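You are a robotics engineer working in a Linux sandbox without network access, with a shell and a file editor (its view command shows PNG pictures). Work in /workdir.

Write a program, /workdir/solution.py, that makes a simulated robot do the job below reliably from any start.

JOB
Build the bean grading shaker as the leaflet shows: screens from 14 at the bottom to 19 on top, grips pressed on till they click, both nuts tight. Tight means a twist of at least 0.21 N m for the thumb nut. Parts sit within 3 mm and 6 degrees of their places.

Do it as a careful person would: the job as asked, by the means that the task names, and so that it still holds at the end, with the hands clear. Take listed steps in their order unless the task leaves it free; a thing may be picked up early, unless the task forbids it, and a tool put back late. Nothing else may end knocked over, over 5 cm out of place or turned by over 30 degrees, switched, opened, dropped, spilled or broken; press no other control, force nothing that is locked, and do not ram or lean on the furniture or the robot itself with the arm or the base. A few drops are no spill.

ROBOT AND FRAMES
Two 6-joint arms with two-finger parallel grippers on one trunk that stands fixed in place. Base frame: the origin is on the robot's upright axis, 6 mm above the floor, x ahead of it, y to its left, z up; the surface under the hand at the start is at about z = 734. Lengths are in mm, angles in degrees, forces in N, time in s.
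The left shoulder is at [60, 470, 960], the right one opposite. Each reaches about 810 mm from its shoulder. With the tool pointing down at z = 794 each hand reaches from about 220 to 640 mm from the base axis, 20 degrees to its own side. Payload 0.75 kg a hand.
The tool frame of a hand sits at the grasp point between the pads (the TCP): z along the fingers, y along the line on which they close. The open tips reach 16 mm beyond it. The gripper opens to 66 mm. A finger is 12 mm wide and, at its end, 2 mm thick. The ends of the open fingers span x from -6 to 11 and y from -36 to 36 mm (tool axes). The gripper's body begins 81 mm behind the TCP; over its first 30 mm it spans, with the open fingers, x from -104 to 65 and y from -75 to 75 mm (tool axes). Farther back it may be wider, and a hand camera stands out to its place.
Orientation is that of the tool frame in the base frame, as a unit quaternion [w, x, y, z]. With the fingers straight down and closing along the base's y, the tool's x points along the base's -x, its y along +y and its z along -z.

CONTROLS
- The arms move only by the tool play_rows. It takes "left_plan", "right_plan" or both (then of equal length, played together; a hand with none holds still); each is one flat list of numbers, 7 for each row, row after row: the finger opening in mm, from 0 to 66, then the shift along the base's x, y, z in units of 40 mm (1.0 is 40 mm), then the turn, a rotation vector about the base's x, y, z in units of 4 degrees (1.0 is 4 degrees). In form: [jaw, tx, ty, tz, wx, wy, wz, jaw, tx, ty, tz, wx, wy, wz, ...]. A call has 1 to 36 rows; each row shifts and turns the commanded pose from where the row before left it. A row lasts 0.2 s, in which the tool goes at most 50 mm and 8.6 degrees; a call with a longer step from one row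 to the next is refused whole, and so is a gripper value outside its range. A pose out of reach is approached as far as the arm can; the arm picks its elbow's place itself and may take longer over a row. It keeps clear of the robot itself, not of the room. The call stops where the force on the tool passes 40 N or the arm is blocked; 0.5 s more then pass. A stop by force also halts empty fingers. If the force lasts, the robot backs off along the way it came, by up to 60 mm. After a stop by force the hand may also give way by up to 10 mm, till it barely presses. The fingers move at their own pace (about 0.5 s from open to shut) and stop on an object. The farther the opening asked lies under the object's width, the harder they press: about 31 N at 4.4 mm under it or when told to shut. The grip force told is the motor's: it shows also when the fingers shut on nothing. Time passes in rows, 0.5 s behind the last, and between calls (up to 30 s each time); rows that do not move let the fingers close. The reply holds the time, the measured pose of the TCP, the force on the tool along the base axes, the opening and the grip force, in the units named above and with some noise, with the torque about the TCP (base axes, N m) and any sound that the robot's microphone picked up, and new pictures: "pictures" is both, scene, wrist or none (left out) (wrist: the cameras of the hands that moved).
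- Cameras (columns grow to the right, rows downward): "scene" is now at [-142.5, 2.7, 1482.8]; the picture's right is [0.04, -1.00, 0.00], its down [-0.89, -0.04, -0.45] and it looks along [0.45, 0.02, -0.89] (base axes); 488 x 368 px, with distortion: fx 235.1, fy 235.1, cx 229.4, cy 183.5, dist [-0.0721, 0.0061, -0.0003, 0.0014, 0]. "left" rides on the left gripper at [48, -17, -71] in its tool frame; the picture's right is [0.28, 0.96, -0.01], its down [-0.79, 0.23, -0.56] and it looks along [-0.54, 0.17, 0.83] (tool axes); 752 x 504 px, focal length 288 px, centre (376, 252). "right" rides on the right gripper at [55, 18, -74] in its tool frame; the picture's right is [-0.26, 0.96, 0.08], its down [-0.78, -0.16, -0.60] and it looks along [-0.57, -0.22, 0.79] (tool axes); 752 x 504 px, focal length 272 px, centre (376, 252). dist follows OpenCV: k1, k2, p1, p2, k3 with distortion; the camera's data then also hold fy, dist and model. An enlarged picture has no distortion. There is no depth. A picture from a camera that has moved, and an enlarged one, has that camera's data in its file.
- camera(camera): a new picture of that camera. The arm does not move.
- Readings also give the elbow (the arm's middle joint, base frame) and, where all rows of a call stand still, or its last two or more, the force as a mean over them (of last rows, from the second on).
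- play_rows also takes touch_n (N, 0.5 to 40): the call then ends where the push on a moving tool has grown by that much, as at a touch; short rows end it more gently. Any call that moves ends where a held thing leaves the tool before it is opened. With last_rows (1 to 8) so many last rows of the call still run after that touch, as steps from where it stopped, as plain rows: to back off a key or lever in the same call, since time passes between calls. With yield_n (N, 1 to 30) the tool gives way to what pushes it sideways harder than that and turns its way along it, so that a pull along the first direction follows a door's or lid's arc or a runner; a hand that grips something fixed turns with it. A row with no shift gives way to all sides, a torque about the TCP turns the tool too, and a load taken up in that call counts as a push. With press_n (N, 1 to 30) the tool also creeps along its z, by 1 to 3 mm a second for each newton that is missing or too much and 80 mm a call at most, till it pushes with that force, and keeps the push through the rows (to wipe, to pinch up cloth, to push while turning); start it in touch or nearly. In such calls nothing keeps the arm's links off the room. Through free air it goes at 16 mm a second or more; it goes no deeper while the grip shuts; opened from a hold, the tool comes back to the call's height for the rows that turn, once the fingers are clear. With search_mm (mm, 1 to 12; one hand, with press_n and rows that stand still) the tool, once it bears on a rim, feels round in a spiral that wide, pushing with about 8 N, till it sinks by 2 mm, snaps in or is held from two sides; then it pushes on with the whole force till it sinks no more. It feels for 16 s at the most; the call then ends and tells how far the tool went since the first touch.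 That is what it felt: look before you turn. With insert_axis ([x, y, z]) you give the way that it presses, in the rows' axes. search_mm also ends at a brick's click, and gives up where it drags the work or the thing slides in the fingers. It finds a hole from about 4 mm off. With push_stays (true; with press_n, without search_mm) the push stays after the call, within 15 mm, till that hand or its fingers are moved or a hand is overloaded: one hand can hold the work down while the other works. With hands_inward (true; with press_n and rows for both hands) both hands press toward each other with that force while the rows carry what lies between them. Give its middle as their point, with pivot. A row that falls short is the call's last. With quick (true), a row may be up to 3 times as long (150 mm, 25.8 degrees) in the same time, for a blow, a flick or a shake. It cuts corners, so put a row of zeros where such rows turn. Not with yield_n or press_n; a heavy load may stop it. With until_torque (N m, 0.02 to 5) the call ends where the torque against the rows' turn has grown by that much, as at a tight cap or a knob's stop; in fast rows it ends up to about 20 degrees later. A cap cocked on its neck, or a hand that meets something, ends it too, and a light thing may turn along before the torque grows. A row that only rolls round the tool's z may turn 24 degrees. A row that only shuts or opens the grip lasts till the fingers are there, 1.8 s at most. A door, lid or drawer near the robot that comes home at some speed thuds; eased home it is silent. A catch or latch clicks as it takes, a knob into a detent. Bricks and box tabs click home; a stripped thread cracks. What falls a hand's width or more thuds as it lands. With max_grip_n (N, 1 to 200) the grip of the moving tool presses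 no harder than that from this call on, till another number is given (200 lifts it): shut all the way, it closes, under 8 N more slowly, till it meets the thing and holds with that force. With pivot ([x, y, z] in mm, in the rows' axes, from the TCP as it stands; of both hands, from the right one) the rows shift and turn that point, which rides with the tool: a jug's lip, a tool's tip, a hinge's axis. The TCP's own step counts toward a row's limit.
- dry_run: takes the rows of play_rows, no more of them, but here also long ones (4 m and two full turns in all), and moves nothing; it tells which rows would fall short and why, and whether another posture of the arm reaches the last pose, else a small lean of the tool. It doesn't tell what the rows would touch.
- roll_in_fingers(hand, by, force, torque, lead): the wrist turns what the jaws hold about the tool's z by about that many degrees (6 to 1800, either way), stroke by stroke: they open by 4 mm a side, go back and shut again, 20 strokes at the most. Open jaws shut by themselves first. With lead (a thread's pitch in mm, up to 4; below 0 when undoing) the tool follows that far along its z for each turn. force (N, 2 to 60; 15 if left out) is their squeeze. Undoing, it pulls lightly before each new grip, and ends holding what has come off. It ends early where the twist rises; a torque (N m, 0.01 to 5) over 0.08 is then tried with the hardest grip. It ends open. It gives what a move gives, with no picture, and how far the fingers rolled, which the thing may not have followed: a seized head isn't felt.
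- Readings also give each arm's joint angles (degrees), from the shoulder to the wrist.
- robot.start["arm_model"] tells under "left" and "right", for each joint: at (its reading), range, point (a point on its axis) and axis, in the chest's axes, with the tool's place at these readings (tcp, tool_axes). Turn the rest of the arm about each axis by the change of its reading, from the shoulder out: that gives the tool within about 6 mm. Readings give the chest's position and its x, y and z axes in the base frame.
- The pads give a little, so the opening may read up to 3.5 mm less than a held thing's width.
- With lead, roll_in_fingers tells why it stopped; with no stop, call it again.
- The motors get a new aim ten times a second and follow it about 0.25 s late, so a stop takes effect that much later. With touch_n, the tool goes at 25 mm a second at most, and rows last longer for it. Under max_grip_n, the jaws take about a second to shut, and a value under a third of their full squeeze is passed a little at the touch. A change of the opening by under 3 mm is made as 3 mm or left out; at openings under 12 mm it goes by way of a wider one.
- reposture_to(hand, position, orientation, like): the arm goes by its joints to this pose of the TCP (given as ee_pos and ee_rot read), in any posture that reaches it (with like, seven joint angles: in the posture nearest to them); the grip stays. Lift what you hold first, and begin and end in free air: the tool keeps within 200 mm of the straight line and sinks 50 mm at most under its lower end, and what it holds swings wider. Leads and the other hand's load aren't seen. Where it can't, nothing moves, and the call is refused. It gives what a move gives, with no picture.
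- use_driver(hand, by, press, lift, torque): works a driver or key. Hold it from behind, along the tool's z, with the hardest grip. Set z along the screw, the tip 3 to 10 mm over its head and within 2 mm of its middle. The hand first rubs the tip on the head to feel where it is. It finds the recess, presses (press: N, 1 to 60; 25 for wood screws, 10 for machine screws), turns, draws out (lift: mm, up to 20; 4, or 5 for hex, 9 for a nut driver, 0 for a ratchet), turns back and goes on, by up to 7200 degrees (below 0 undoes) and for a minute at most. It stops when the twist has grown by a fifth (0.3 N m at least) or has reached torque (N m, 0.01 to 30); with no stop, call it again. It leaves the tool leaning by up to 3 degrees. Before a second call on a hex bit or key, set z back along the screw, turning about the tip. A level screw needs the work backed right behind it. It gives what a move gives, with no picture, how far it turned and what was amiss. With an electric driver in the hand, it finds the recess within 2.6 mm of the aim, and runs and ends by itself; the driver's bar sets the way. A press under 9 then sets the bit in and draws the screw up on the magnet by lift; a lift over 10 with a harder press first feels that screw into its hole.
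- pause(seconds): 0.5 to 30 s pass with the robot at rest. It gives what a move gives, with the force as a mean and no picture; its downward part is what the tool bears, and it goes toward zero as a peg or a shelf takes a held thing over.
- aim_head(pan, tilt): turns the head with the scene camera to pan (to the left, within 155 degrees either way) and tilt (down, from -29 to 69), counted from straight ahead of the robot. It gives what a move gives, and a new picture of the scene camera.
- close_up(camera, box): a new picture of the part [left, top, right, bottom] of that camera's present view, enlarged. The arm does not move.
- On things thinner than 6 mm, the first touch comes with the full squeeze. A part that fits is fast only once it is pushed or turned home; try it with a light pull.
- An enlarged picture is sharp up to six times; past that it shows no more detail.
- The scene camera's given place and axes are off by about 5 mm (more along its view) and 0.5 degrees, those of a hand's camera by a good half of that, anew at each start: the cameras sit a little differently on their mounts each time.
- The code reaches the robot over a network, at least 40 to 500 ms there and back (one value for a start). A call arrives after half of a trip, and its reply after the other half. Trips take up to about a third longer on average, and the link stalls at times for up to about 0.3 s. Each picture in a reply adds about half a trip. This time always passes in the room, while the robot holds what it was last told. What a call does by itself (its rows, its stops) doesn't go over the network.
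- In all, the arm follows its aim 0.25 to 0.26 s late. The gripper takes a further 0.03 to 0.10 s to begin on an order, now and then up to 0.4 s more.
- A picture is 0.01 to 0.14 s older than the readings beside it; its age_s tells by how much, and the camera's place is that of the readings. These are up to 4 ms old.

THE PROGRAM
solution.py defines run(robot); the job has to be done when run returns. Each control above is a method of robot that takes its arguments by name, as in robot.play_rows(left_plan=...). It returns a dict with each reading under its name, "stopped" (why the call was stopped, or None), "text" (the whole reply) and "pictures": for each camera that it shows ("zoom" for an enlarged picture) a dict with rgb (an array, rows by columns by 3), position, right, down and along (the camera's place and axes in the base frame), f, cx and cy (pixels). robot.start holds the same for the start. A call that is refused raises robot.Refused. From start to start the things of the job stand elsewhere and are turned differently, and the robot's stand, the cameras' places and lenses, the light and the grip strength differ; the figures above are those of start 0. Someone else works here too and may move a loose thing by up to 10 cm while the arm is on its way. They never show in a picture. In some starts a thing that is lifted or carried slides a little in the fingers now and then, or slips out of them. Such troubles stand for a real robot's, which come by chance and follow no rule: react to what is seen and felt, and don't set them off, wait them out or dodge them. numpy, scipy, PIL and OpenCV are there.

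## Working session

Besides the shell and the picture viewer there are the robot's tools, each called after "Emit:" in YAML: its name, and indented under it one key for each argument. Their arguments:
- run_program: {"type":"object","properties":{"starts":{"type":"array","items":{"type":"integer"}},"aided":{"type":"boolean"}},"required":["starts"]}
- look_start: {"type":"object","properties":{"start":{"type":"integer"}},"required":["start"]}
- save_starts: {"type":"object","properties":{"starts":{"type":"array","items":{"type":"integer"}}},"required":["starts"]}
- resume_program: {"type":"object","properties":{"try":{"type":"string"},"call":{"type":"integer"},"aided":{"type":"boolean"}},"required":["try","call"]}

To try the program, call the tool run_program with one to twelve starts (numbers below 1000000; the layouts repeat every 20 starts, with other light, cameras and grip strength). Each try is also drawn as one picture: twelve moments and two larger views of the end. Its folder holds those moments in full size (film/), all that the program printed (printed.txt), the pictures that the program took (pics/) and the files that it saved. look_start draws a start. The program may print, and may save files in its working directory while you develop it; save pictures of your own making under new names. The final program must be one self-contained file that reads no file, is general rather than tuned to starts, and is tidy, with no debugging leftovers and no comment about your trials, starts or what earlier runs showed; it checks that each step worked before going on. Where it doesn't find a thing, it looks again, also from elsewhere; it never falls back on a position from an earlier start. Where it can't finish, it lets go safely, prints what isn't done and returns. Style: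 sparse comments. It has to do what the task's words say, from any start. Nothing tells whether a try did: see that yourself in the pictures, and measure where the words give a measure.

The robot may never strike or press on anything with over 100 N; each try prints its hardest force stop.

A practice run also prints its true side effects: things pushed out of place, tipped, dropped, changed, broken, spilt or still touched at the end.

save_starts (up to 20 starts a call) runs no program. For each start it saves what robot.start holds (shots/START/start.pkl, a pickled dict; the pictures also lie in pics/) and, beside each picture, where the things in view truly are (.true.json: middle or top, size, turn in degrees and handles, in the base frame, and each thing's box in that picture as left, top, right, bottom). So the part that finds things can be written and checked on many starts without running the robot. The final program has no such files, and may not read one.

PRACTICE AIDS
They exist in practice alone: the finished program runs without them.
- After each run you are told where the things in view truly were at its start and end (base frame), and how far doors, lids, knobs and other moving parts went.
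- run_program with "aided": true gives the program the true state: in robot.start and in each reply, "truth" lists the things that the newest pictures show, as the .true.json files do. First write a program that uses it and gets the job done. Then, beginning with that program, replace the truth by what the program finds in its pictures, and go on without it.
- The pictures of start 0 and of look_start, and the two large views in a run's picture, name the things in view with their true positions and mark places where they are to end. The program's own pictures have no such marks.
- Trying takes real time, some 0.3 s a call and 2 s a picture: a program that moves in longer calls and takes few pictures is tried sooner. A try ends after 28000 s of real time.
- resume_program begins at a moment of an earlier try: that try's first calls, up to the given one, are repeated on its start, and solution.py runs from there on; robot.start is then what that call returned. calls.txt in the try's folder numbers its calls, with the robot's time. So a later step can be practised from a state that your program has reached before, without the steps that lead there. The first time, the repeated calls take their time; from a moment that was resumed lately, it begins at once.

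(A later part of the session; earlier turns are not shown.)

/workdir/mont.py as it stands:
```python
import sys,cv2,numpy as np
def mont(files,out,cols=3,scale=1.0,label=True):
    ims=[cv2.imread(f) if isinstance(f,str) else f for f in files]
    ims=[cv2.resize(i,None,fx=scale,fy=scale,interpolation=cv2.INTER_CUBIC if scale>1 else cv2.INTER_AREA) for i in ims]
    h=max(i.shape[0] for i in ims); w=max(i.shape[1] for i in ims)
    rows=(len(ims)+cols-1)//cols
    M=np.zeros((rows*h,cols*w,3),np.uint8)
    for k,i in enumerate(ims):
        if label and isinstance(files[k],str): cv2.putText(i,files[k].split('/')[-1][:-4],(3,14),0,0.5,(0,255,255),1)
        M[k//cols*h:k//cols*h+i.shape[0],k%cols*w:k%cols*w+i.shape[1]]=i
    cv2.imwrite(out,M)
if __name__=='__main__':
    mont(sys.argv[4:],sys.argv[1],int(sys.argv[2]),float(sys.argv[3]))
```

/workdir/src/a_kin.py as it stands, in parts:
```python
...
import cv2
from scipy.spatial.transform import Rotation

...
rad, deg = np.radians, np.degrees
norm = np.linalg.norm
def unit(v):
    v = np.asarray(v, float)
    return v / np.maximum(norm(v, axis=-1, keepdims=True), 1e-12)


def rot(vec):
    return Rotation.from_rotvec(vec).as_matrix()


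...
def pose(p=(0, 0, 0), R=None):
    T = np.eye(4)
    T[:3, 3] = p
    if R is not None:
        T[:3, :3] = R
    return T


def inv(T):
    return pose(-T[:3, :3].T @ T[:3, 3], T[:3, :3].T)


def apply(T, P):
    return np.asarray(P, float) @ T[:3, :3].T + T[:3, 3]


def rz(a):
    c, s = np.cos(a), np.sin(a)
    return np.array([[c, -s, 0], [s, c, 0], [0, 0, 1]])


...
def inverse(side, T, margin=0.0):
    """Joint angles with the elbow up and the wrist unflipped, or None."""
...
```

```bash
cd /workdir && sed -i 's/^from scipy.spatial.transform import Rotation/from scipy.spatial import ConvexHull\nfrom scipy.spatial.transform import Rotation/' src/a_kin.py && cat > src/b_vision.py <<'EOF'

# ---------------------------------------------------------------- shapes and edge fitting

def along(a, b, step):
    n = max(1, int(norm(b - a) / step))
    t = (np.arange(n)[:, None] + .5) / n
    return a + t * (b - a), np.tile(unit(b - a), (n, 1))


class Lathe:
    """A solid of revolution; profile rows are (radius, height, makes a visible crease)."""

    def __init__(self, profile, x=0.0):
        self.profile = np.array(profile, float)
        self.at = np.array([x, 0, 0.])
        r, z = self.profile[:, :2].T
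        self.middle = self.at + Z * (z.min() + z.max()) / 2
        self.reach = np.hypot(r.max(), np.ptp(z) / 2)

    def edges(self, eye, step):
        out = []
        e = eye - self.at
        for r, z, crease in self.profile:
            if crease:
                a = np.linspace(0, 2 * np.pi, max(10, int(2 * np.pi * r / step)), endpoint=False)
                c, s = np.cos(a), np.sin(a)
                out.append((self.at + np.c_[r * c, r * s, z + 0 * a], np.c_[-s, c, 0 * a]))
        for (r0, z0, _), (r1, z1, _) in zip(self.profile, self.profile[1:]):
            if z1 - z0 < .3 * step:
                continue
            c = (r0 + (r1 - r0) / (z1 - z0) * (e[2] - z0)) / max(np.hypot(e[0], e[1]), 1e-6)
            for sign in (-1, 1) if abs(c) < .97 else ():
                a = np.arctan2(e[1], e[0]) + sign * np.arccos(c)
                u = np.array([np.cos(a), np.sin(a), 0])
                out.append(along(self.at + r0 * u + z0 * Z, self.at + r1 * u + z1 * Z, step))
        return out

    def blocks(self, P, D, grow):
        P = P - self.at
        hit = np.zeros(len(P), bool)
        least = .5 / norm(D, axis=1)
        with np.errstate(all='ignore'):
            for (r0, z0, _), (r1, z1, _) in zip(self.profile, self.profile[1:]):
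                if z0 == z1:
                    t = (z0 - P[:, 2]) / D[:, 2]
                    r = norm(P[:, :2] + t[:, None] * D[:, :2], axis=1)
                    hit |= (t > least) & (t < 1) & (r > min(r0, r1)) & (r < max(r0, r1))
                    continue
                k = (r1 - r0) / (z1 - z0)
                r = r0 + k * (P[:, 2] - z0) + np.sign(z1 - z0) * grow
                a = D[:, 0] ** 2 + D[:, 1] ** 2 - (k * D[:, 2]) ** 2
                b = P[:, 0] * D[:, 0] + P[:, 1] * D[:, 1] - r * k * D[:, 2]
                root = np.sqrt(b * b - a * (P[:, 0] ** 2 + P[:, 1] ** 2 - r * r))
                for t in ((-b - root) / a, (-b + root) / a):
                    z = P[:, 2] + t * D[:, 2]
                    hit |= (t > least) & (t < 1) & (z > min(z0, z1)) & (z < max(z0, z1))
        return hit

    def cloud(self, step):
        out = []
        for a, b in zip(self.profile, self.profile[1:]):
            if b[1] > a[1]:
                for r, z in np.linspace(a[:2], b[:2], 2 + int((b[1] - a[1]) / step))[1:]:
                    t = np.linspace(0, 2 * np.pi, max(6, int(2 * np.pi * r / step)), endpoint=False)
                    out.append(self.at + np.c_[r * np.cos(t), r * np.sin(t), z + 0 * t])
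        return np.vstack(out)


class Hull:
    """A convex solid; lines are its visible edges as pairs of corner numbers."""

    def __init__(self, corners, lines=()):
        self.corners = np.array(corners, float)
        self.lines = lines
        self.planes = np.unique(ConvexHull(self.corners).equations.round(5), axis=0)
        self.middle = (self.corners.min(0) + self.corners.max(0)) / 2
        self.reach = norm(self.corners - self.middle, axis=1).max()

    def edges(self, eye, step):
        return [along(self.corners[i], self.corners[j], step) for i, j in self.lines]

    def distance(self, P):
        return (P @ self.planes[:, :3].T + self.planes[:, 3]).max(1)

    def blocks(self, P, D, grow):
        d = P @ self.planes[:, :3].T + self.planes[:, 3] - grow
        v = D @ self.planes[:, :3].T + 1e-12
        t = -d / v
        return np.where(v < 0, t, 0).max(1).clip(0) < np.where(v > 0, t, 1).min(1).clip(None, 1)

    def cloud(self, step):
        return np.vstack([self.corners] + [P for P, _ in self.edges(None, step)])


BOX_LINES = [(i, i + k) for i in range(8) for k in (1, 2, 4) if not i & k]


def box(xs, ys, zs, lines=()):
    return Hull([(x, y, z) for x in xs for y in ys for z in zs], lines)


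class Frame:
    def __init__(self, T, parent=None, shapes=(), name=''):
        self.local, self.parent, self.shapes, self.name = T, parent, shapes, name

    @property
    def T(self):
        return self.local if self.parent is None else self.parent.T @ self.local

    @T.setter
    def T(self, T):
        self.local = T if self.parent is None else inv(self.parent.T) @ T

    @property
    def p(self):
        return self.T[:3, 3].copy()

    def attach(self, parent):
        T = self.T
        self.parent = parent
        self.T = T

    def rides_on(self, other):
        return self is other or (self.parent is not None and self.parent.rides_on(other))


class View(Frame):
    """A picture, fixed to the frame of its camera."""

    def __init__(self, picture, camera):
        super().__init__(np.eye(4), camera)
        self.rgb = np.ascontiguousarray(picture['rgb'])
        self.smooth = cv2.GaussianBlur(self.rgb.astype(np.float32), (0, 0), .7)
        self.f = float(picture['f'])
        self.centre = np.array([picture['cx'], picture['cy']], float) - .5
        self.size = np.array(self.rgb.shape[1::-1])
        self.maps = {}

    def pixels(self, C):
        return self.f * C[..., :2] / np.maximum(C[..., 2:], 1) + self.centre

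    def project(self, P):
        return self.pixels(apply(inv(self.T), P))

    def inside(self, uv, border=3):
        return np.all((uv > border) & (uv < self.size - 1 - border), axis=-1)

    def on_level(self, uv, z):
        d = (np.asarray(uv, float) - self.centre) / self.f
        d = np.concatenate([d, np.ones_like(d[..., :1])], -1) @ self.T[:3, :3].T
        return self.p + d * ((z - self.p[2]) / d[..., 2:])

    def colours(self, uv):
        uv = np.asarray(uv, np.float32)
        flat = uv.reshape(-1, uv.shape[-2], 2)
        out = cv2.remap(self.smooth, flat, None, cv2.INTER_LINEAR, borderMode=cv2.BORDER_REPLICATE)
        return out.reshape(*uv.shape[:-1], 3)

    def edge_map(self, spread):
        """How near each pixel is to an edge, for eight edge directions."""
        if 'far' not in self.maps:
            root = np.sqrt(self.smooth + 12) * 22
            gx, gy = cv2.Sobel(root, -1, 1, 0) / 8, cv2.Sobel(root, -1, 0, 1) / 8
            best = np.argmax(gx * gx + gy * gy, 2)[..., None]
            gx, gy = np.take_along_axis(gx, best, 2)[..., 0], np.take_along_axis(gy, best, 2)[..., 0]
            low = max(1.5, 2.5 * np.median(np.hypot(gx, gy)))
            edge = cv2.Canny((gx * 50).astype(np.int16), (gy * 50).astype(np.int16), 50 * low, 90 * low, None, True) > 0
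            angle = np.arctan2(gy, gx)
            self.maps['far'] = np.array([cv2.distanceTransform(
                (~(edge & (np.abs(np.sin(angle - k * np.pi / 8)) < .33))).astype(np.uint8), cv2.DIST_L2, 3)
                for k in range(8)])
        return self.maps['far']


def outline(view, body, others, spacing):
    """The body's unhidden edge points in the world, with their pixels and normals in the picture."""
    T, eye = body.T, view.p
    e = apply(inv(T), eye)
    parts = [part for s in body.shapes for part in s.edges(e, max(.6, spacing * norm(e - s.middle) / view.f))]
    if not parts:
        return np.zeros((0, 3)), np.zeros((0, 2)), np.zeros((0, 2))
    P = apply(T, np.vstack([a for a, _ in parts]))
    tangent = np.vstack([b for _, b in parts]) @ T[:3, :3].T
    uv = view.project(P)
    ok = view.inside(uv) & ((P - eye) @ view.T[:3, 2] > 15)
    for other in {id(o): o for o in [body, *others]}.values():
        back = inv(other.T)
        Q, e = apply(back, P), apply(back, eye)
        D = e - Q
        for s in other.shapes:
            t = (np.sum((s.middle - Q) * D, 1) / np.sum(D * D, 1)).clip(0, 1)
            near = np.flatnonzero(ok & (norm(Q + t[:, None] * D - s.middle, axis=1) < s.reach + 1))
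            if len(near):
                ok[near] = ~s.blocks(Q[near], D[near], -.03)
    d = view.project(P[ok] + .1 * tangent[ok]) - uv[ok]
    return P[ok], uv[ok], unit(d[:, ::-1] * [1, -1])


def edge_candidates(view, uv, normal, reach, keep=5):
    """Offsets along each normal at which the colour changes, and how clearly."""
    s = np.arange(-reach - 1.5, reach + 1.6, .5)
    line = uv[:, None] + s[:, None] * normal[:, None]
    side = (normal[:, ::-1] * [1, -1])[:, None]
    c = sum(view.colours(line + k * side) for k in (-1.3, 0, 1.3)) / 3
    g = norm(c[:, 2:] - c[:, :-2], axis=2)
    clear = g * np.sqrt(130 / (c[:, 1:-1].mean(2) + 20))
    lo, mid, hi = g[:, :-2], g[:, 1:-1], g[:, 2:]
    peak = (mid > lo) & (mid >= hi)
    offset = s[2:-2] + .25 * (lo - hi) / np.minimum(lo - 2 * mid + hi, -1e-6) * peak
    strength = np.where(peak, (clear[:, 1:-1] - 2.5).clip(0), 0)
    best = np.argsort(-strength, 1)[:, :keep]
    strength = np.take_along_axis(strength, best, 1)
    return np.take_along_axis(offset, best, 1), strength / (strength + 6)


class Free:
    """A frame that a fit may move, with its spread in mm and degrees along the axes of `about`."""

    def __init__(self, frame, mm, degrees, about=None):
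        self.frame, self.first = frame, frame.local
        self.offset = np.eye(4) if about is None else inv(frame.T) @ about
        self.sigma = np.r_[np.ones(3) * mm, rad(np.ones(3) * degrees)] + 1e-6
        self.x = np.zeros(6)

    def set(self, x):
        self.x = x
        self.frame.local = self.first @ self.offset @ pose(x[:3], rot(x[3:])) @ inv(self.offset)

    def sign(self, view, body):
        return int(body.rides_on(self.frame)) - int(view.rides_on(self.frame))

    def slopes(self, P, g):
        A = self.frame.T @ self.offset
        R = A[:3, :3] @ rot(-self.x[3:])
        return np.c_[g @ R, np.cross(P - A[:3, 3], g) @ R]


def fit(pairs, frees, others, reaches=(6, 2.5), spacing=4):
    """Moves the free frames till the bodies' edges lie on the pictures' edges; returns the spreads left."""
    prior = 1 / np.concatenate([f.sigma for f in frees]) ** 2
    H = np.diag(prior)
    for reach in reaches:
        seen = []
        for view, body in pairs:
            P, uv, n = outline(view, body, others, spacing)
            if len(P):
                offset, strength = edge_candidates(view, uv, n, reach)
                seen.append((view, body, apply(inv(body.T), P), n, np.sum(uv * n, 1)[:, None] + offset, strength))
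        for width in np.geomspace(reach * .6, max(.5, reach * .2), 5):
            x = np.concatenate([f.x for f in frees])
            H, b = np.diag(prior), -prior * x
            for view, body, local, n, targets, strength in seen:
                P, V = apply(body.T, local), view.T
                C = apply(inv(V), P)
                miss = targets - np.sum(view.pixels(C) * n, 1)[:, None]
                weight = strength / (1 + (miss / width) ** 2 / 2) ** 2
                pick = np.argmax(weight, 1)[:, None]
                miss, weight = np.take_along_axis(miss, pick, 1)[:, 0], np.take_along_axis(weight, pick, 1)[:, 0]
                depth = np.maximum(C[:, 2:], 10)
                g = (np.c_[n, -np.sum(n * C[:, :2] / depth, 1)] * view.f / depth) @ V[:3, :3].T
                signs = [f.sign(view, body) for f in frees]
                columns = np.flatnonzero(np.repeat(signs, 6))
                if len(columns):
                    J = np.hstack([s * f.slopes(P, g) for s, f in zip(signs, frees) if s])
                    H[np.ix_(columns, columns)] += J.T @ (J * weight[:, None])
                    b[columns] += J.T @ (weight * miss)
            for f, part in zip(frees, (x + np.linalg.solve(H, b)).reshape(-1, 6)):
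                f.set(part)
    return np.sqrt(np.diag(np.linalg.inv(H))).reshape(-1, 6)


def support(pairs, others, within=1.3):
    """The share of the expected edge points that the pictures confirm, and their number."""
    good = []
    for view, body in pairs:
        P, uv, n = outline(view, body, others, 3)
        if len(P):
            offset, strength = edge_candidates(view, uv, n, within + 1, 2)
            good.append(((np.abs(offset) < within) & (strength > .2)).any(1))
    good = np.concatenate(good) if good else np.zeros(0)
    return (good.mean() if len(good) else 0.0), len(good)


def search(pairs, free, others, tries=3000, points=260, seed=0):
    """A coarse search over one frame's whole spread, by annealed sampling."""
    rng = np.random.default_rng(seed)
    free.set(np.zeros(6))
    A = free.frame.T @ free.offset
    groups = {}
    for view, body in pairs:
        if free.sign(view, body):
            P, _, n = outline(view, body, others, 4)
            groups.setdefault((view, free.sign(view, body)), []).append(np.c_[apply(inv(A), P), n])
    groups = {key: np.vstack(rows) for key, rows in groups.items()}
    total = sum(len(rows) for rows in groups.values())
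    if total < 8:
        return 0.0
    groups = {key: rows[rng.random(len(rows)) < points / total].astype(np.float32) for key, rows in groups.items()}
    total = sum(len(rows) for rows in groups.values())
    x = rng.normal(size=(tries, 6)) * free.sigma
    x[0] = 0
    for spread in (10, 7, 5, 3.5, 2.5, 1.8, 1.5):
        R = rot(x[:, 3:])
        score = np.zeros(len(x))
        for (view, sign), rows in groups.items():
            M = inv(view.T) @ A
            turn = R if sign > 0 else R.transpose(0, 2, 1)
            move = x[:, :3] if sign > 0 else -np.einsum('kij,kj->ki', turn, x[:, :3])
            C = rows[:, :3] @ (M[:3, :3] @ turn).transpose(0, 2, 1).astype(np.float32)
            C += apply(M, move)[:, None].astype(np.float32)
            scale = np.float32(view.f) / np.maximum(C[..., 2], 1)
            u, v = [(C[..., k] * scale + np.float32(view.centre[k] + .5)).astype(np.int32) for k in (0, 1)]
            uc, vc = u.clip(0, view.size[0] - 1), v.clip(0, view.size[1] - 1)
            way = np.round(np.arctan2(rows[:, 4], rows[:, 3]) * 8 / np.pi).astype(int) % 8
            far = view.edge_map(spread)[way, vc, uc]
            score += np.where((u == uc) & (v == vc), 1 / (1 + (far / spread) ** 2), .35).sum(1) / total
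        score -= .002 * np.sum((x / free.sigma) ** 2, 1)
        order = np.argsort(-score)
        best, top = x[order[0]], score[order[0]]
        elite = x[order[:tries // 40]]
        a, b, c = rng.integers(len(elite), size=(3, tries // 2))
        x = elite[a] + (elite[b] - elite[c]) * rng.uniform(0, .6, (len(a), 1))
        x = np.vstack([elite, x + rng.normal(size=x.shape) * free.sigma * .012 * spread])
    free.set(best)
    return top

EOF
cat > exp/geo0.py <<'EOF'
G=dict(R=48,wall=2.5,H=35,sp=5,spr=45,floor=6,board=12,rodx=68,rodr=6,sh=245,tipr=4,top=280,ch=1.2,pinx=101,pinr=4.5,pinh=30,pint=3.3,pinc=3,ringo=48,ringi=45.5,ringh=18,
  lidR=48,lid0=5,lid1=9,knob=12,lidH=31,barl=82,barw=12.5,barh=13.5,hole=4.7,bufr=10.5,bufh=15.5,bufi=4.5,nutr=13.5,nuth=15.5,nuti=4,bx=120,by=60)
def shapes(kind,s,G=G):
    g=type('g',(),G)
    L=lambda rows,x=0:Lathe(np.array(rows,float)*[s,s,1],x*s)
    if kind in('screen','pan'):
        return [L([(0,0,0),(g.spr,0,0),(g.spr,g.sp,0),(g.R,g.sp,1),(g.R,g.H,1),(g.R-g.wall,g.H,1),(g.R-g.wall,g.floor,1),(0,g.floor,0)])]
    if kind=='lid':
        return [L([(0,0,0),(g.spr,0,0),(g.spr,g.lid0,0),(g.lidR,g.lid0,1),(g.lidR,g.lid1,1),(g.knob,g.lid1,1),(g.knob,g.lidH,1),(0,g.lidH,0)])]
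    if kind=='buffer': return [L([(g.bufi,0,0),(g.bufr,0,1),(g.bufr,g.bufh,1),(g.bufi,g.bufh,1),(g.bufi,0,0)])]
    if kind=='nut': return [L([(g.nuti,0,0),(g.nutr,0,1),(g.nutr,g.nuth,1),(g.nuti,g.nuth,1),(g.nuti,0,0)])]
    if kind=='bar':
        return [box((-g.barl*s,g.barl*s),(-g.barw*s,g.barw*s),(0,g.barh*s),BOX_LINES)]+[L([(g.hole,g.barh,1),(g.hole,0,0)],k*g.rodx) for k in(-1,1)]
    if kind=='base':
        o=[box((-g.bx*s,g.bx*s),(-g.by*s,g.by*s),(0,g.board*s),BOX_LINES),L([(g.ringo,g.board,0),(g.ringo,g.ringh,1),(g.ringi,g.ringh,1),(g.ringi,g.board,0)])]
        for k in(-1,1):
            o.append(L([(g.rodr,g.board,0),(g.rodr,g.sh,1),(g.tipr,g.sh,1),(g.tipr,g.top-g.ch,0),(g.tipr-g.ch,g.top,1),(0,g.top,0)],k*g.rodx))
            o.append(L([(g.pinr,g.board,0),(g.pinr,g.pinh-g.pinc,0),(g.pint,g.pinh,1),(0,g.pinh,0)],k*g.pinx))
        return o
    if kind=='grip': return [L([(4.5,0,1),(12.5,0,1),(12.5,24,0),(15.5,29,0),(15.5,43,0),(12,48,1),(0,48,0)])]
EOF
cat > exp/dbg.py <<'EOF'
def camT(p): 
    U,_,V=np.linalg.svd(np.array([p['right'],p['down'],p['along']]).T); return pose(p['position'],U@V)
def readT(r,side): return pose(r[side+'_ee_pos'],Rotation.from_quat(np.roll(r[side+'_ee_rot'],-1)).as_matrix())
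def draw(view,bodies,others,k=2,spacing=4):
    im=cv2.resize(view.rgb[...,::-1],None,fx=k,fy=k,interpolation=cv2.INTER_CUBIC)
    for b in bodies:
        P,uv,n=outline(view,b,others,spacing)
        for u in uv: cv2.circle(im,tuple(int(v) for v in ((u+.5)*k-.5)*16),12,(255,0,255),-1,cv2.LINE_AA,4)
    return im
EOF
cat > exp/t1.py <<'EOF'
for f in 'src/a_kin.py src/b_vision.py exp/geo0.py exp/dbg.py'.split(): exec(open(f).read())
import pickle,time,sys
from mont import mont
def load(st,s):
    log=pickle.load(open(f'runs/005_start{st}/log.pkl','rb'))
    bodies=[]
    for t in log[0][1]['truth'][:16]:
        kind=t['name'].split()[-1]
        if kind=='grip': continue
        b=Frame(pose([*t['centre'][:2],t['foot_top_z'][0]],rz(rad(t['yaw']))),shapes=shapes(kind,s),name=t['name']); b.kind=kind; bodies.append(b)
    cam=Frame(camT([r for t,r in log if t=='head'][0]['pictures']['scene']))
    tiles=[View(r['pictures']['zoom'],cam) for t,r in log if t in('tile','base')]
    return log,bodies,cam,tiles
if __name__=='__main__':
    log,bodies,cam,tiles=load(0,1.032)
    pairs=[(v,b) for v in tiles for b in bodies]
    t=time.time(); f=Free(cam,6,.5); print(search(pairs,f,bodies),time.time()-t)
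    print(fit(pairs,[f],bodies),f.x[:3],deg(f.x[3:]),time.time()-t,support(pairs,bodies))
    mont([draw(v,bodies,bodies) for v in (tiles[6],tiles[1],tiles[2],tiles[3])],'/tmp/a.png',2)
EOF
PYTHONPATH=. python3 exp/t1.py
```

```text
Traceback (most recent call last):
  File "/workdir/exp/t1.py", line 1, in <module>
    for f in 'src/a_kin.py src/b_vision.py exp/geo0.py exp/dbg.py'.split(): exec(open(f).read())
                                                                            ~~~~^^^^^^^^^^^^^^^^
  File "<string>", line 2, in <module>
ModuleNotFoundError: No module named 'cv2'
```

View /tmp/a.png

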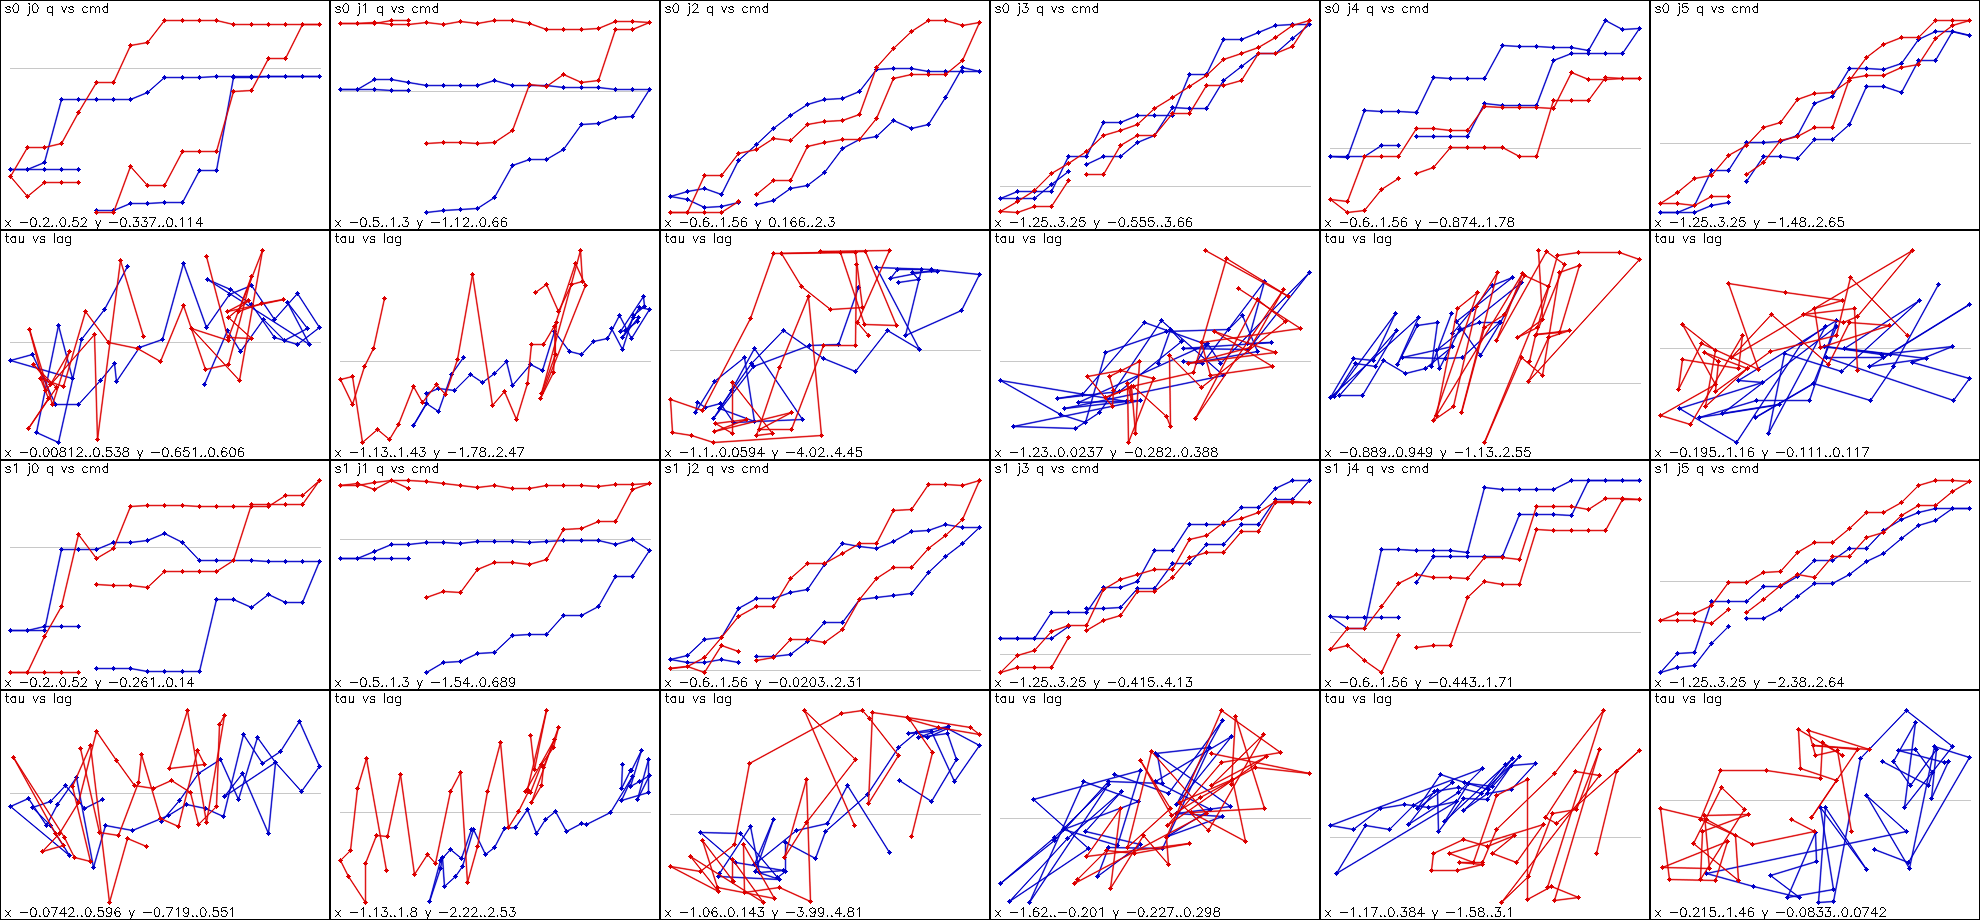

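```bash
cd /workdir && rm /tmp/a.png; cp mont.py exp/ && python3 exp/t1.py
```

```text
0.6574833442382116 0.42238712310791016
[[3.27940441e-01 4.76832252e-01 1.66546990e-01 4.95650168e-04
  3.37021354e-04 1.69114831e-04]] [11.7126139  -1.78209323 -2.19281413] [-0.24950791 -0.78086809 -0.23229638] 0.8410453796386719 (np.float64(0.7094235486508585), 9784)
```

View /tmp/a.png

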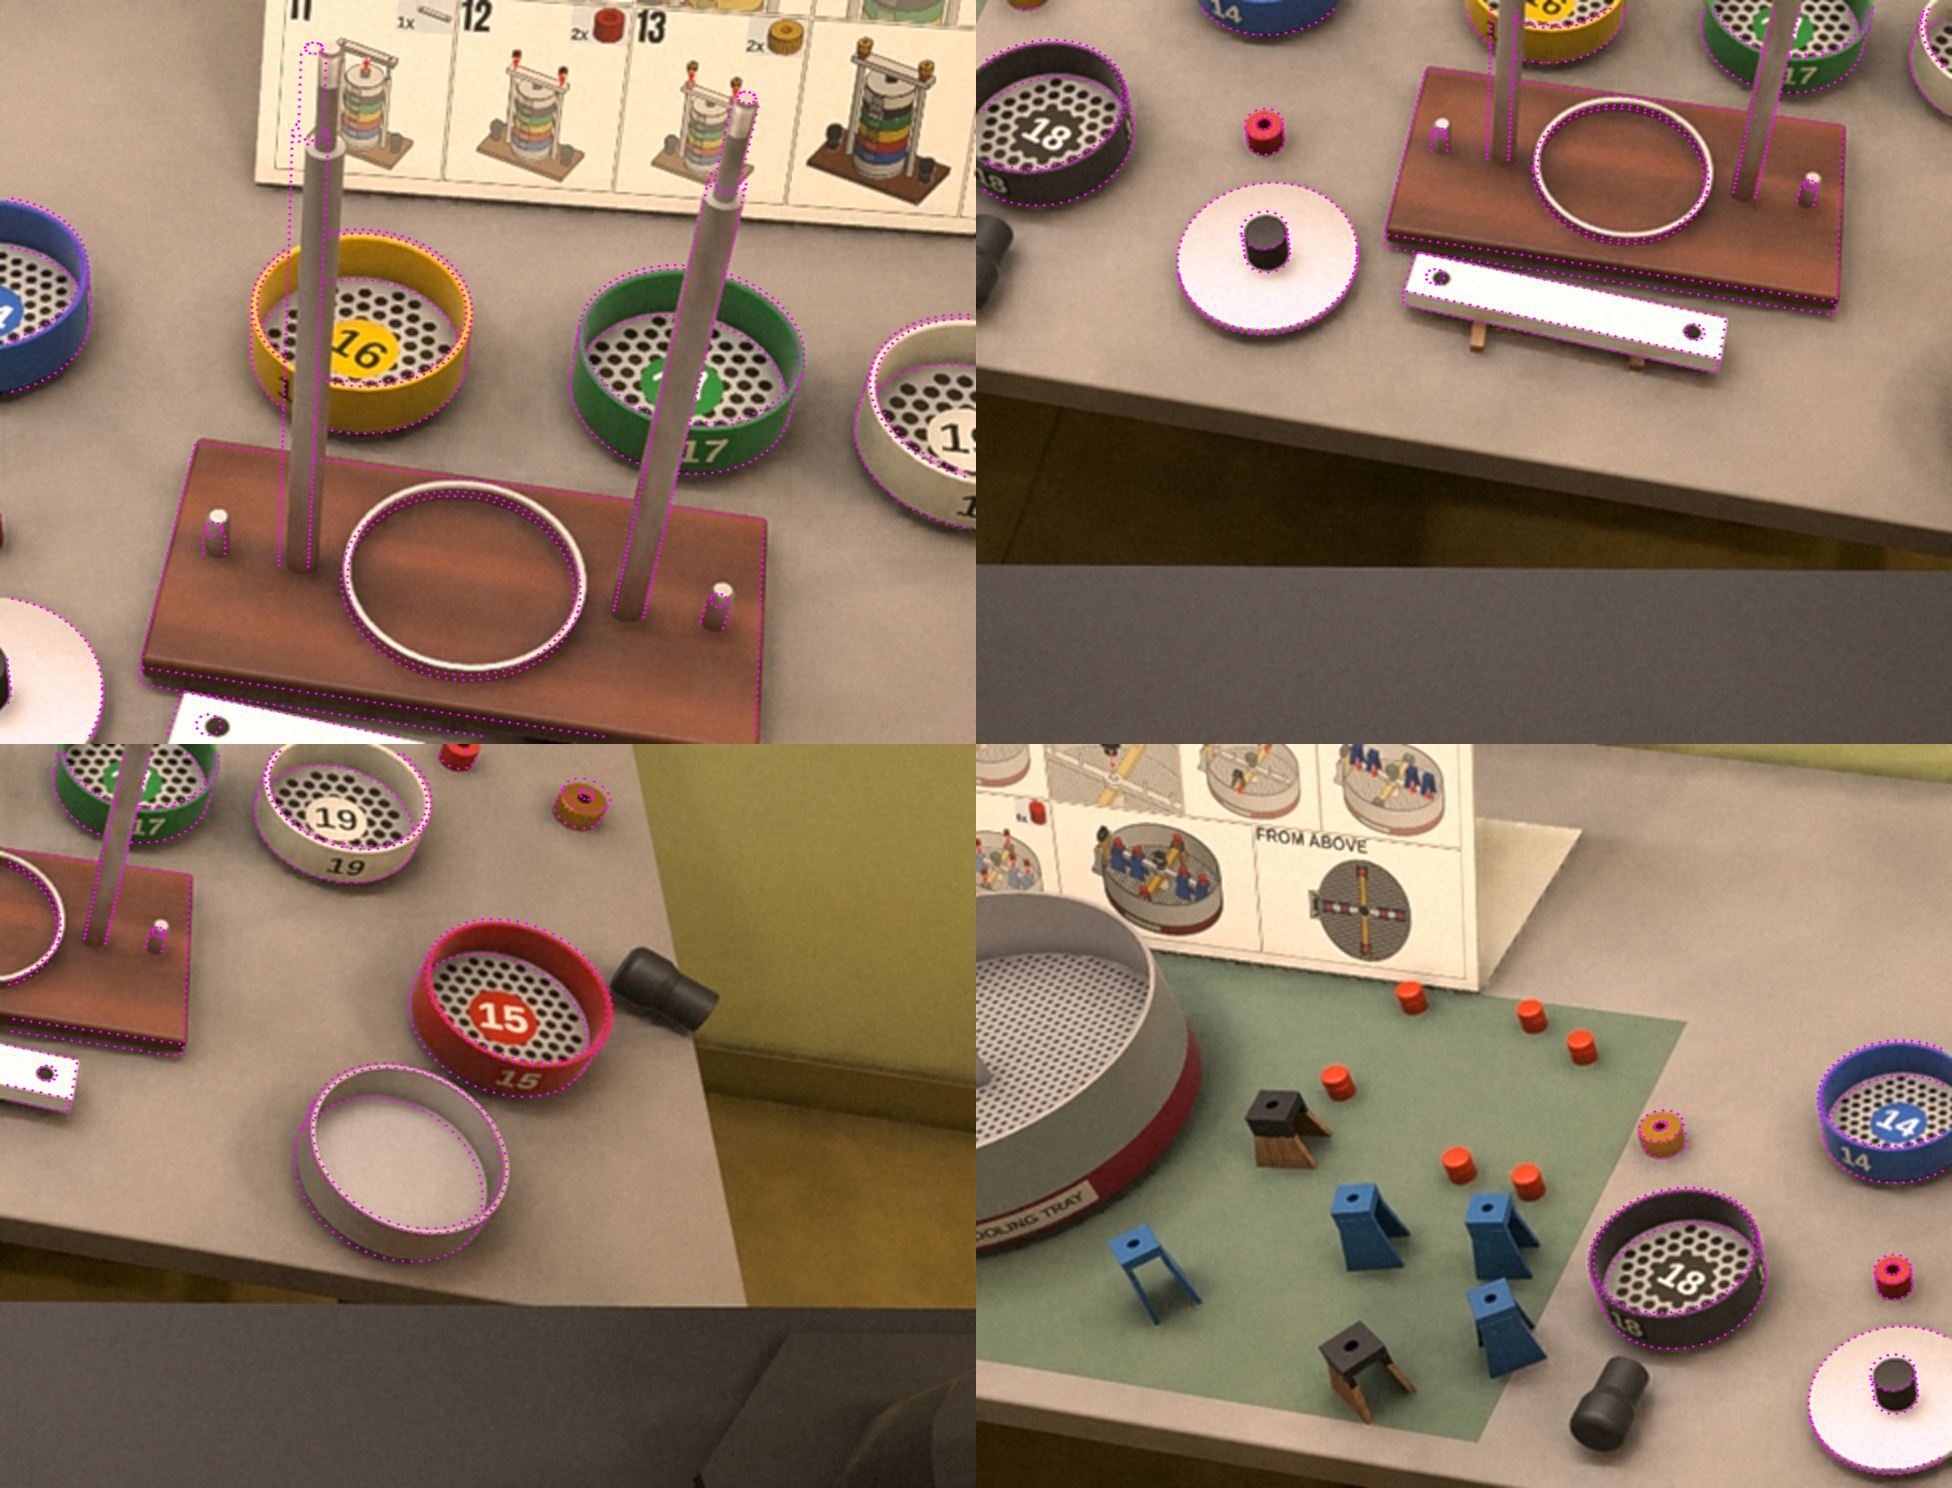

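```bash
cd /workdir && cat > exp/t2.py <<'EOF'
exec(open('exp/t1.py').read().split("if __name__")[0])
np.set_printoptions(precision=2,suppress=True,linewidth=170)
G.update(rodx=65,board=14,ringh=22,pinh=34,sh=240,top=279,knob=10,ringo=49,ringi=46.5,floor=5)
st=int(sys.argv[1]); s={0:1.032,1:.967}[st]
log,bodies,cam,tiles=load(st,s)
pairs=[(v,b) for v in tiles for b in bodies]
f=Free(cam,6,.5); search(pairs,f,bodies); fit(pairs,[f],bodies)
def fingers(w):
    return [Hull([(x,k*(w/2+y),z) for x,y,z in [(-6,0,16),(6,0,16),(-6,2,16),(6,2,16),(-22,0,-75),(25,0,-75),(-10,30,-75),(25,30,-75),(25,25,-35)]]) for k in(-1,1)]
views=[]
for t,r in log:
    if t!='view': continue
    side=list(r['pictures'])[0]; p=r['pictures'][side]
    hand=Frame(readT(r,side),shapes=fingers(66)); c=Frame(inv(hand.T)@camT(p),hand); v=View(p,c); v.hand=hand; v.read=hand.T.copy(); v.side=side; v.r=r
    pr=[(v,b) for b in bodies]; f=Free(hand,6,3)
    sc=search(pr,f,bodies+[hand],tries=6000); fit(pr,[f],bodies+[hand]); su=support(pr,bodies+[hand]); v.maps={}
    print(side,'%.2f %.2f %d'%(sc,*su),f.x[:3],deg(f.x[3:]),deg(inverse(side,v.read)).round())
    if su[0]>.55 and su[1]>500: views.append(v)
def shape_step(keys,reach):
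    rows=[];rhs=[]
    for v in tiles+views:
        oth=bodies+([v.hand] if v in views else [])
        for b in bodies:
            P,uv,n=outline(v,b,oth,4)
            if len(P)<20 or norm(b.p-v.p)/v.f>1.3: continue
            off,stg=edge_candidates(v,uv,n,reach); w=stg/(1+(off/(reach*.35))**2/2)**2; k=w.argmax(1); off=off[range(len(k)),k]; w=w[range(len(k)),k]
            e=apply(inv(b.T),v.p); steps=[max(.6,4*norm(e-x.middle)/v.f) for x in b.shapes]
            pts=lambda sh:apply(b.T,np.vstack([a for x,st_ in zip(sh,steps) for a,_ in x.edges(e,st_)]))
            P0=pts(b.shapes); from scipy.spatial import cKDTree
            idx=cKDTree(P0).query(P)[1]; J=np.zeros((len(P),len(keys)))
            for i,kk in enumerate(keys):
                if (b.kind,kk) not in VAR: continue
                P1=pts(VAR[b.kind,kk])
                if len(P1)==len(P0): J[:,i]=np.sum((v.project(P1[idx])-uv)*n,1)/1e-4
                else: w=w*0
            rows.append(J*np.sqrt(w)[:,None]); rhs.append(off*np.sqrt(w))
    J=np.vstack(rows); d=np.linalg.solve(J.T@J+np.eye(len(keys))*2,J.T@np.concatenate(rhs))
    for kk,x in zip(keys,d): G[kk]+=1.5*x
    for b in bodies: b.shapes=shapes(b.kind,s)
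keys=[k for k in G if k not in('spr',)]
def sig(sh): return np.concatenate([(x.profile.ravel().tolist()+x.at.tolist()) if hasattr(x,'profile') else x.corners.ravel() for x in sh])
for reach in (4,4,3,3,2.5,2,2,2):
    VAR={(kind,k):shapes(kind,s,{**G,k:G[k]+1e-4}) for kind in {b.kind for b in bodies} for k in keys}
    VAR={k:v for k,v in VAR.items() if np.any(sig(v)!=sig(shapes(k[0],s)))}
    shape_step(keys,reach)
    fr=[Free(cam,6,.5)]+[Free(v.hand,5,2) for v in views]+[Free(b,(.3,.3,.3 if b.kind=='bar' else 0),(0,0,.3 if b.kind in('bar','base') else 0)) for b in bodies]
    fit([(v,b) for v in tiles+views for b in bodies],fr,bodies,reaches=(reach,),spacing=6)
print({k:round(float(v),2) for k,v in G.items()})
pickle.dump([(v.side,v.read,v.hand.T,{k:x for k,x in v.r.items() if k!='pictures'}) for v in views],open(f'/tmp/err{st}.pkl','wb'))
pickle.dump((G,[(b.name,b.T) for b in bodies],cam.T),open(f'/tmp/geo{st}.pkl','wb'))
vs=sorted(views,key=lambda v:-support([(v,b) for b in bodies],bodies+[v.hand])[1])
mont([draw(v,bodies,bodies+[v.hand],k=1.3) for v in vs[:3]]+[draw(tiles[6],bodies,bodies,k=1.76)],f'/tmp/a{st}.png',2)
EOF
export OMP_NUM_THREADS=1 OPENBLAS_NUM_THREADS=1; (python3 exp/t2.py 1 > /tmp/o1 &) ; time python3 exp/t2.py 0; sleep 8; tail -1 /tmp/o1
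```

```text
Traceback (most recent call last):
  File "/workdir/exp/t2.py", line 14, in <module>
    hand=Frame(readT(r,side),shapes=fingers(66)); c=Frame(inv(hand.T)@camT(p),hand); v=View(p,c); v.hand=hand; v.read=hand.T.copy(); v.side=side; v.r=r
               ~~~~~^^^^^^^^
  File "<string>", line 3, in readT
KeyError: 'left_ee_pos'

real	0m1.364s
user	0m1.110s
sys	0m0.192s
Traceback (most recent call last):
  File "/workdir/exp/t2.py", line 14, in <module>
    hand=Frame(readT(r,side),shapes=fingers(66)); c=Frame(inv(hand.T)@camT(p),hand); v=View(p,c); v.hand=hand; v.read=hand.T.copy(); v.side=side; v.r=r
               ~~~~~^^^^^^^^
  File "<string>", line 3, in readT
KeyError: 'left_ee_pos'
```

View /tmp/a0.png

```text
The path /tmp/a0.png does not exist. Please provide a valid path.
```

```bash
cd /workdir && sed -i "s/hand=Frame(readT(r,side),shapes/r0=log[0][1]; hand=Frame(camT(p)@inv(camT(r0['pictures'][side]))@readT(r0,side),shapes/" exp/t2.py
export OMP_NUM_THREADS=1 OPENBLAS_NUM_THREADS=1; (python3 exp/t2.py 1 > /tmp/o1 &) ; time python3 exp/t2.py 0; sleep 8; tail -1 /tmp/o1
```

```text
left 0.68 0.77 1177 [ 0.17 -3.33  3.1 ] [ 1.22 -1.78 -3.41] [-20.  14. 111.  -9.  54. 113.]
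left 0.66 0.70 624 [0.87 3.06 6.03] [ 0.97  2.24 -3.67] [-30.  15. 100.   9.  42.   1.]
left 0.68 0.76 1379 [ 2.46 -3.15  4.64] [ 2.1  -0.46 -3.5 ] [-29.  10. 114.  -2.  58.  62.]
left 0.64 0.74 828 [-2.11  3.26  3.67] [-1.02  2.15 -3.47] [-43.  -4. 116.   3.  54. -54.]
left 0.77 0.84 492 [0.44 2.2  2.39] [ 0.36  2.33 -3.12] [-21.  30.  72.  -1.  75. -29.]
left 0.71 0.74 1410 [1.46 2.49 2.42] [ 2.44  1.22 -3.37] [-30.  12. 102. -17.  54.  18.]
left 0.60 0.73 543 [-4.68  4.53  3.5 ] [-1.97  1.75 -3.79] [-50. -11. 135.  18.  41. -70.]
left 0.74 0.76 1234 [2.71 1.81 2.81] [ 2.03  1.38 -3.27] [-30.   9.  97.  -7.  61.  15.]
left 0.73 0.83 1167 [3.7  0.03 3.43] [ 2.17  0.76 -3.19] [-31.  -5. 118.  -3.  66.  27.]
left 0.69 0.78 1579 [ 2.42 -2.15  0.77] [ 2.06 -1.92 -3.37] [-33.  -5. 118. -28.  52.  94.]
left 0.71 0.80 1490 [ 2.92 -3.16  1.65] [ 1.59 -2.35 -3.57] [-36.  -1. 118. -23.  43. 109.]
left 0.71 0.77 1061 [ 4.14 -3.93  1.87] [ 2.33 -1.76 -2.96] [-34.  -1. 109.  -2.  73.  86.]
left 0.73 0.77 469 [-3.12  4.89  5.15] [-0.67  2.21 -3.85] [-29.  18.  94.   8.  48. -53.]
left 0.72 0.83 1738 [ 1.71 -4.49  6.2 ] [ 1.71 -1.25 -3.75] [-18.  11. 104.  -9.  44.  90.]
left 0.69 0.78 1517 [ 4.64 -0.81 -6.  ] [ 3.02  0.15 -3.4 ] [-54.   8.  77.  -6.  77.  55.]
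left 0.71 0.83 1420 [ 3.69 -8.57  1.06] [ 1.73 -1.98 -2.54] [-53.  36.  31.  -4. 111. 101.]
left 0.74 0.82 1794 [2.46 4.43 1.92] [ 1.74  2.21 -2.72] [-37.  28.  46. -11.  92.  -0.]
left 0.70 0.80 1511 [ 5.19  3.11 -3.11] [ 3.2   0.29 -3.04] [-59.  45.  21.   2.  90.  53.]
left 0.73 0.84 1768 [ 8.44 -2.08  3.04] [ 2.38  0.14 -3.2 ] [-47.  -5.  90.   2.  76.  41.]
left 0.71 0.83 1390 [ 4.43 -9.29  2.04] [ 1.38 -2.31 -2.91] [-39.   7.  76.  -7.  87. 104.]
right 0.75 0.88 596 [-3.12 -7.62 -4.5 ] [ 1.71 -1.49 -1.14] [-18.  -1. 118.  28.  52. -32.]
right 0.76 0.84 1380 [-1.61 -2.33 -2.76] [ 2.86 -1.   -0.73] [  1.   0. 118.   3.  58. -60.]
right 0.70 0.85 1438 [ 0.22  0.34 -3.11] [ 0.82  2.27 -0.78] [ -22.    1.  117.   25.   71. -156.]
right 0.75 0.87 760 [ 4.57 -3.92 -5.73] [ 2.28  1.13 -1.06] [ -22.  -10.  148.   55.   26. -122.]
right 0.76 0.88 1300 [-1.72 -3.44 -3.08] [ 2.52 -0.37 -0.83] [ -2.  14.  96.   2.  69. -72.]
right 0.76 0.86 837 [-2.72 -1.65 -5.71] [ 0.88 -2.08 -0.82] [  3.  -5. 111.   6.  60.   2.]
right 0.78 0.83 484 [-1.88 -1.7  -3.9 ] [ 0.86 -2.   -1.07] [  3.  18. 107.   1.  53.   5.]
right 0.74 0.85 1722 [-1.53  0.26 -2.35] [ 0.77  2.23 -0.93] [ -13.    6.  102.   26.   82. -161.]
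right 0.80 0.90 240 [-2.41 -4.06 -4.17] [ 1.25 -2.18 -0.62] [-10.  23. 104.   8.  45.  -4.]
right 0.75 0.85 1726 [-2.88 -2.78 -1.98] [ 2.65  0.54 -0.74] [  4.  15. 108.   1.  60. -95.]
right 0.69 0.83 568 [ 0.52 -5.41 -4.58] [ 2.79 -0.69 -1.13] [-12.  15. 121.  34.  37. -62.]
right 0.74 0.87 1459 [-2.57 -2.58 -3.75] [ 2.3  -1.31 -0.84] [  7.   4. 132.  10.  35. -52.]
right 0.78 0.89 587 [-2.2  -2.75 -2.3 ] [ 2.06 -1.53 -0.95] [  3.  28.  94.  -1.  59. -41.]
right 0.79 0.83 319 [-3.24 -3.58 -4.07] [ 2.19 -1.06 -0.88] [ -7.  24.  94.   7.  56. -37.]
right 0.78 0.89 954 [-1.08 -0.43 -3.98] [-0.75 -1.77 -0.69] [25.  3. 84. -1. 80. 37.]
right 0.74 0.87 1438 [-2.59 -2.6  -3.17] [ 1.78 -1.67 -0.94] [  9.  -2.  87.  19.  82. -34.]
right 0.81 0.89 1120 [-2.46 -0.13 -1.72] [ 2.19 -1.7  -0.55] [ 13.  -0.  85.  -1.  97. -37.]
right 0.76 0.88 1239 [-4.48 -5.76 -1.34] [ 1.83  1.62 -0.68] [  31.    3.   79.   11.   92. -136.]
right 0.77 0.89 1036 [-6.31 -3.5  -3.43] [ 2.51  0.43 -0.88] [ 32.   9.  76.  17.  85. -97.]
right 0.80 0.91 1805 [-3.65 -1.77 -1.8 ] [ 2.75 -0.29 -0.72] [ 14. -13. 101.   0.  96. -76.]
{'R': 47.84, 'wall': 2.01, 'H': 34.16, 'sp': 6.73, 'spr': 45.0, 'floor': 5.6, 'board': 15.93, 'rodx': 65.67, 'rodr': 6.66, 'sh': 238.62, 'tipr': 3.56, 'top': 279.47, 'ch': 0.78, 'pinx': 100.37, 'pinr': 4.75, 'pinh': 37.84, 'pint': 3.35, 'pinc': 2.31, 'ringo': 48.52, 'ringi': 45.48, 'ringh': 25.14, 'lidR': 47.86, 'lid0': 10.19, 'lid1': 10.26, 'knob': 11.08, 'lidH': 29.46, 'barl': 81.87, 'barw': 12.58, 'barh': 13.12, 'hole': 4.25, 'bufr': 10.38, 'bufh': 14.48, 'bufi': 3.7, 'nutr': 13.35, 'nuth': 14.84, 'nuti': 3.73, 'bx': 120.36, 'by': 59.28}
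{'R': 47.95, 'wall': 2.43, 'H': 34.57, 'sp': 7.5, 'spr': 45.0, 'floor': 9.42, 'board': 15.83, 'rodx': 65.51, 'rodr': 6.65, 'sh': 237.52, 'tipr': 3.66, 'top': 278.13, 'ch': 1.0, 'pinx': 100.11, 'pinr': 4.74, 'pinh': 37.45, 'pint': 3.23, 'pinc': 2.52, 'ringo': 48.26, 'ringi': 45.72, 'ringh': 24.79, 'lidR': 47.53, 'lid0': 10.84, 'lid1': 10.92, 'knob': 11.18, 'lidH': 30.38, 'barl': 81.38, 'barw': 12.51, 'barh': 11.63, 'hole': 4.37, 'bufr': 10.49, 'bufh': 14.28, 'bufi': 3.89, 'nutr': 13.32, 'nuth': 14.64, 'nuti': 3.71, 'bx': 120.09, 'by': 59.03}
real	0m37.481s
user	0m36.049s
sys	0m0.855s
```

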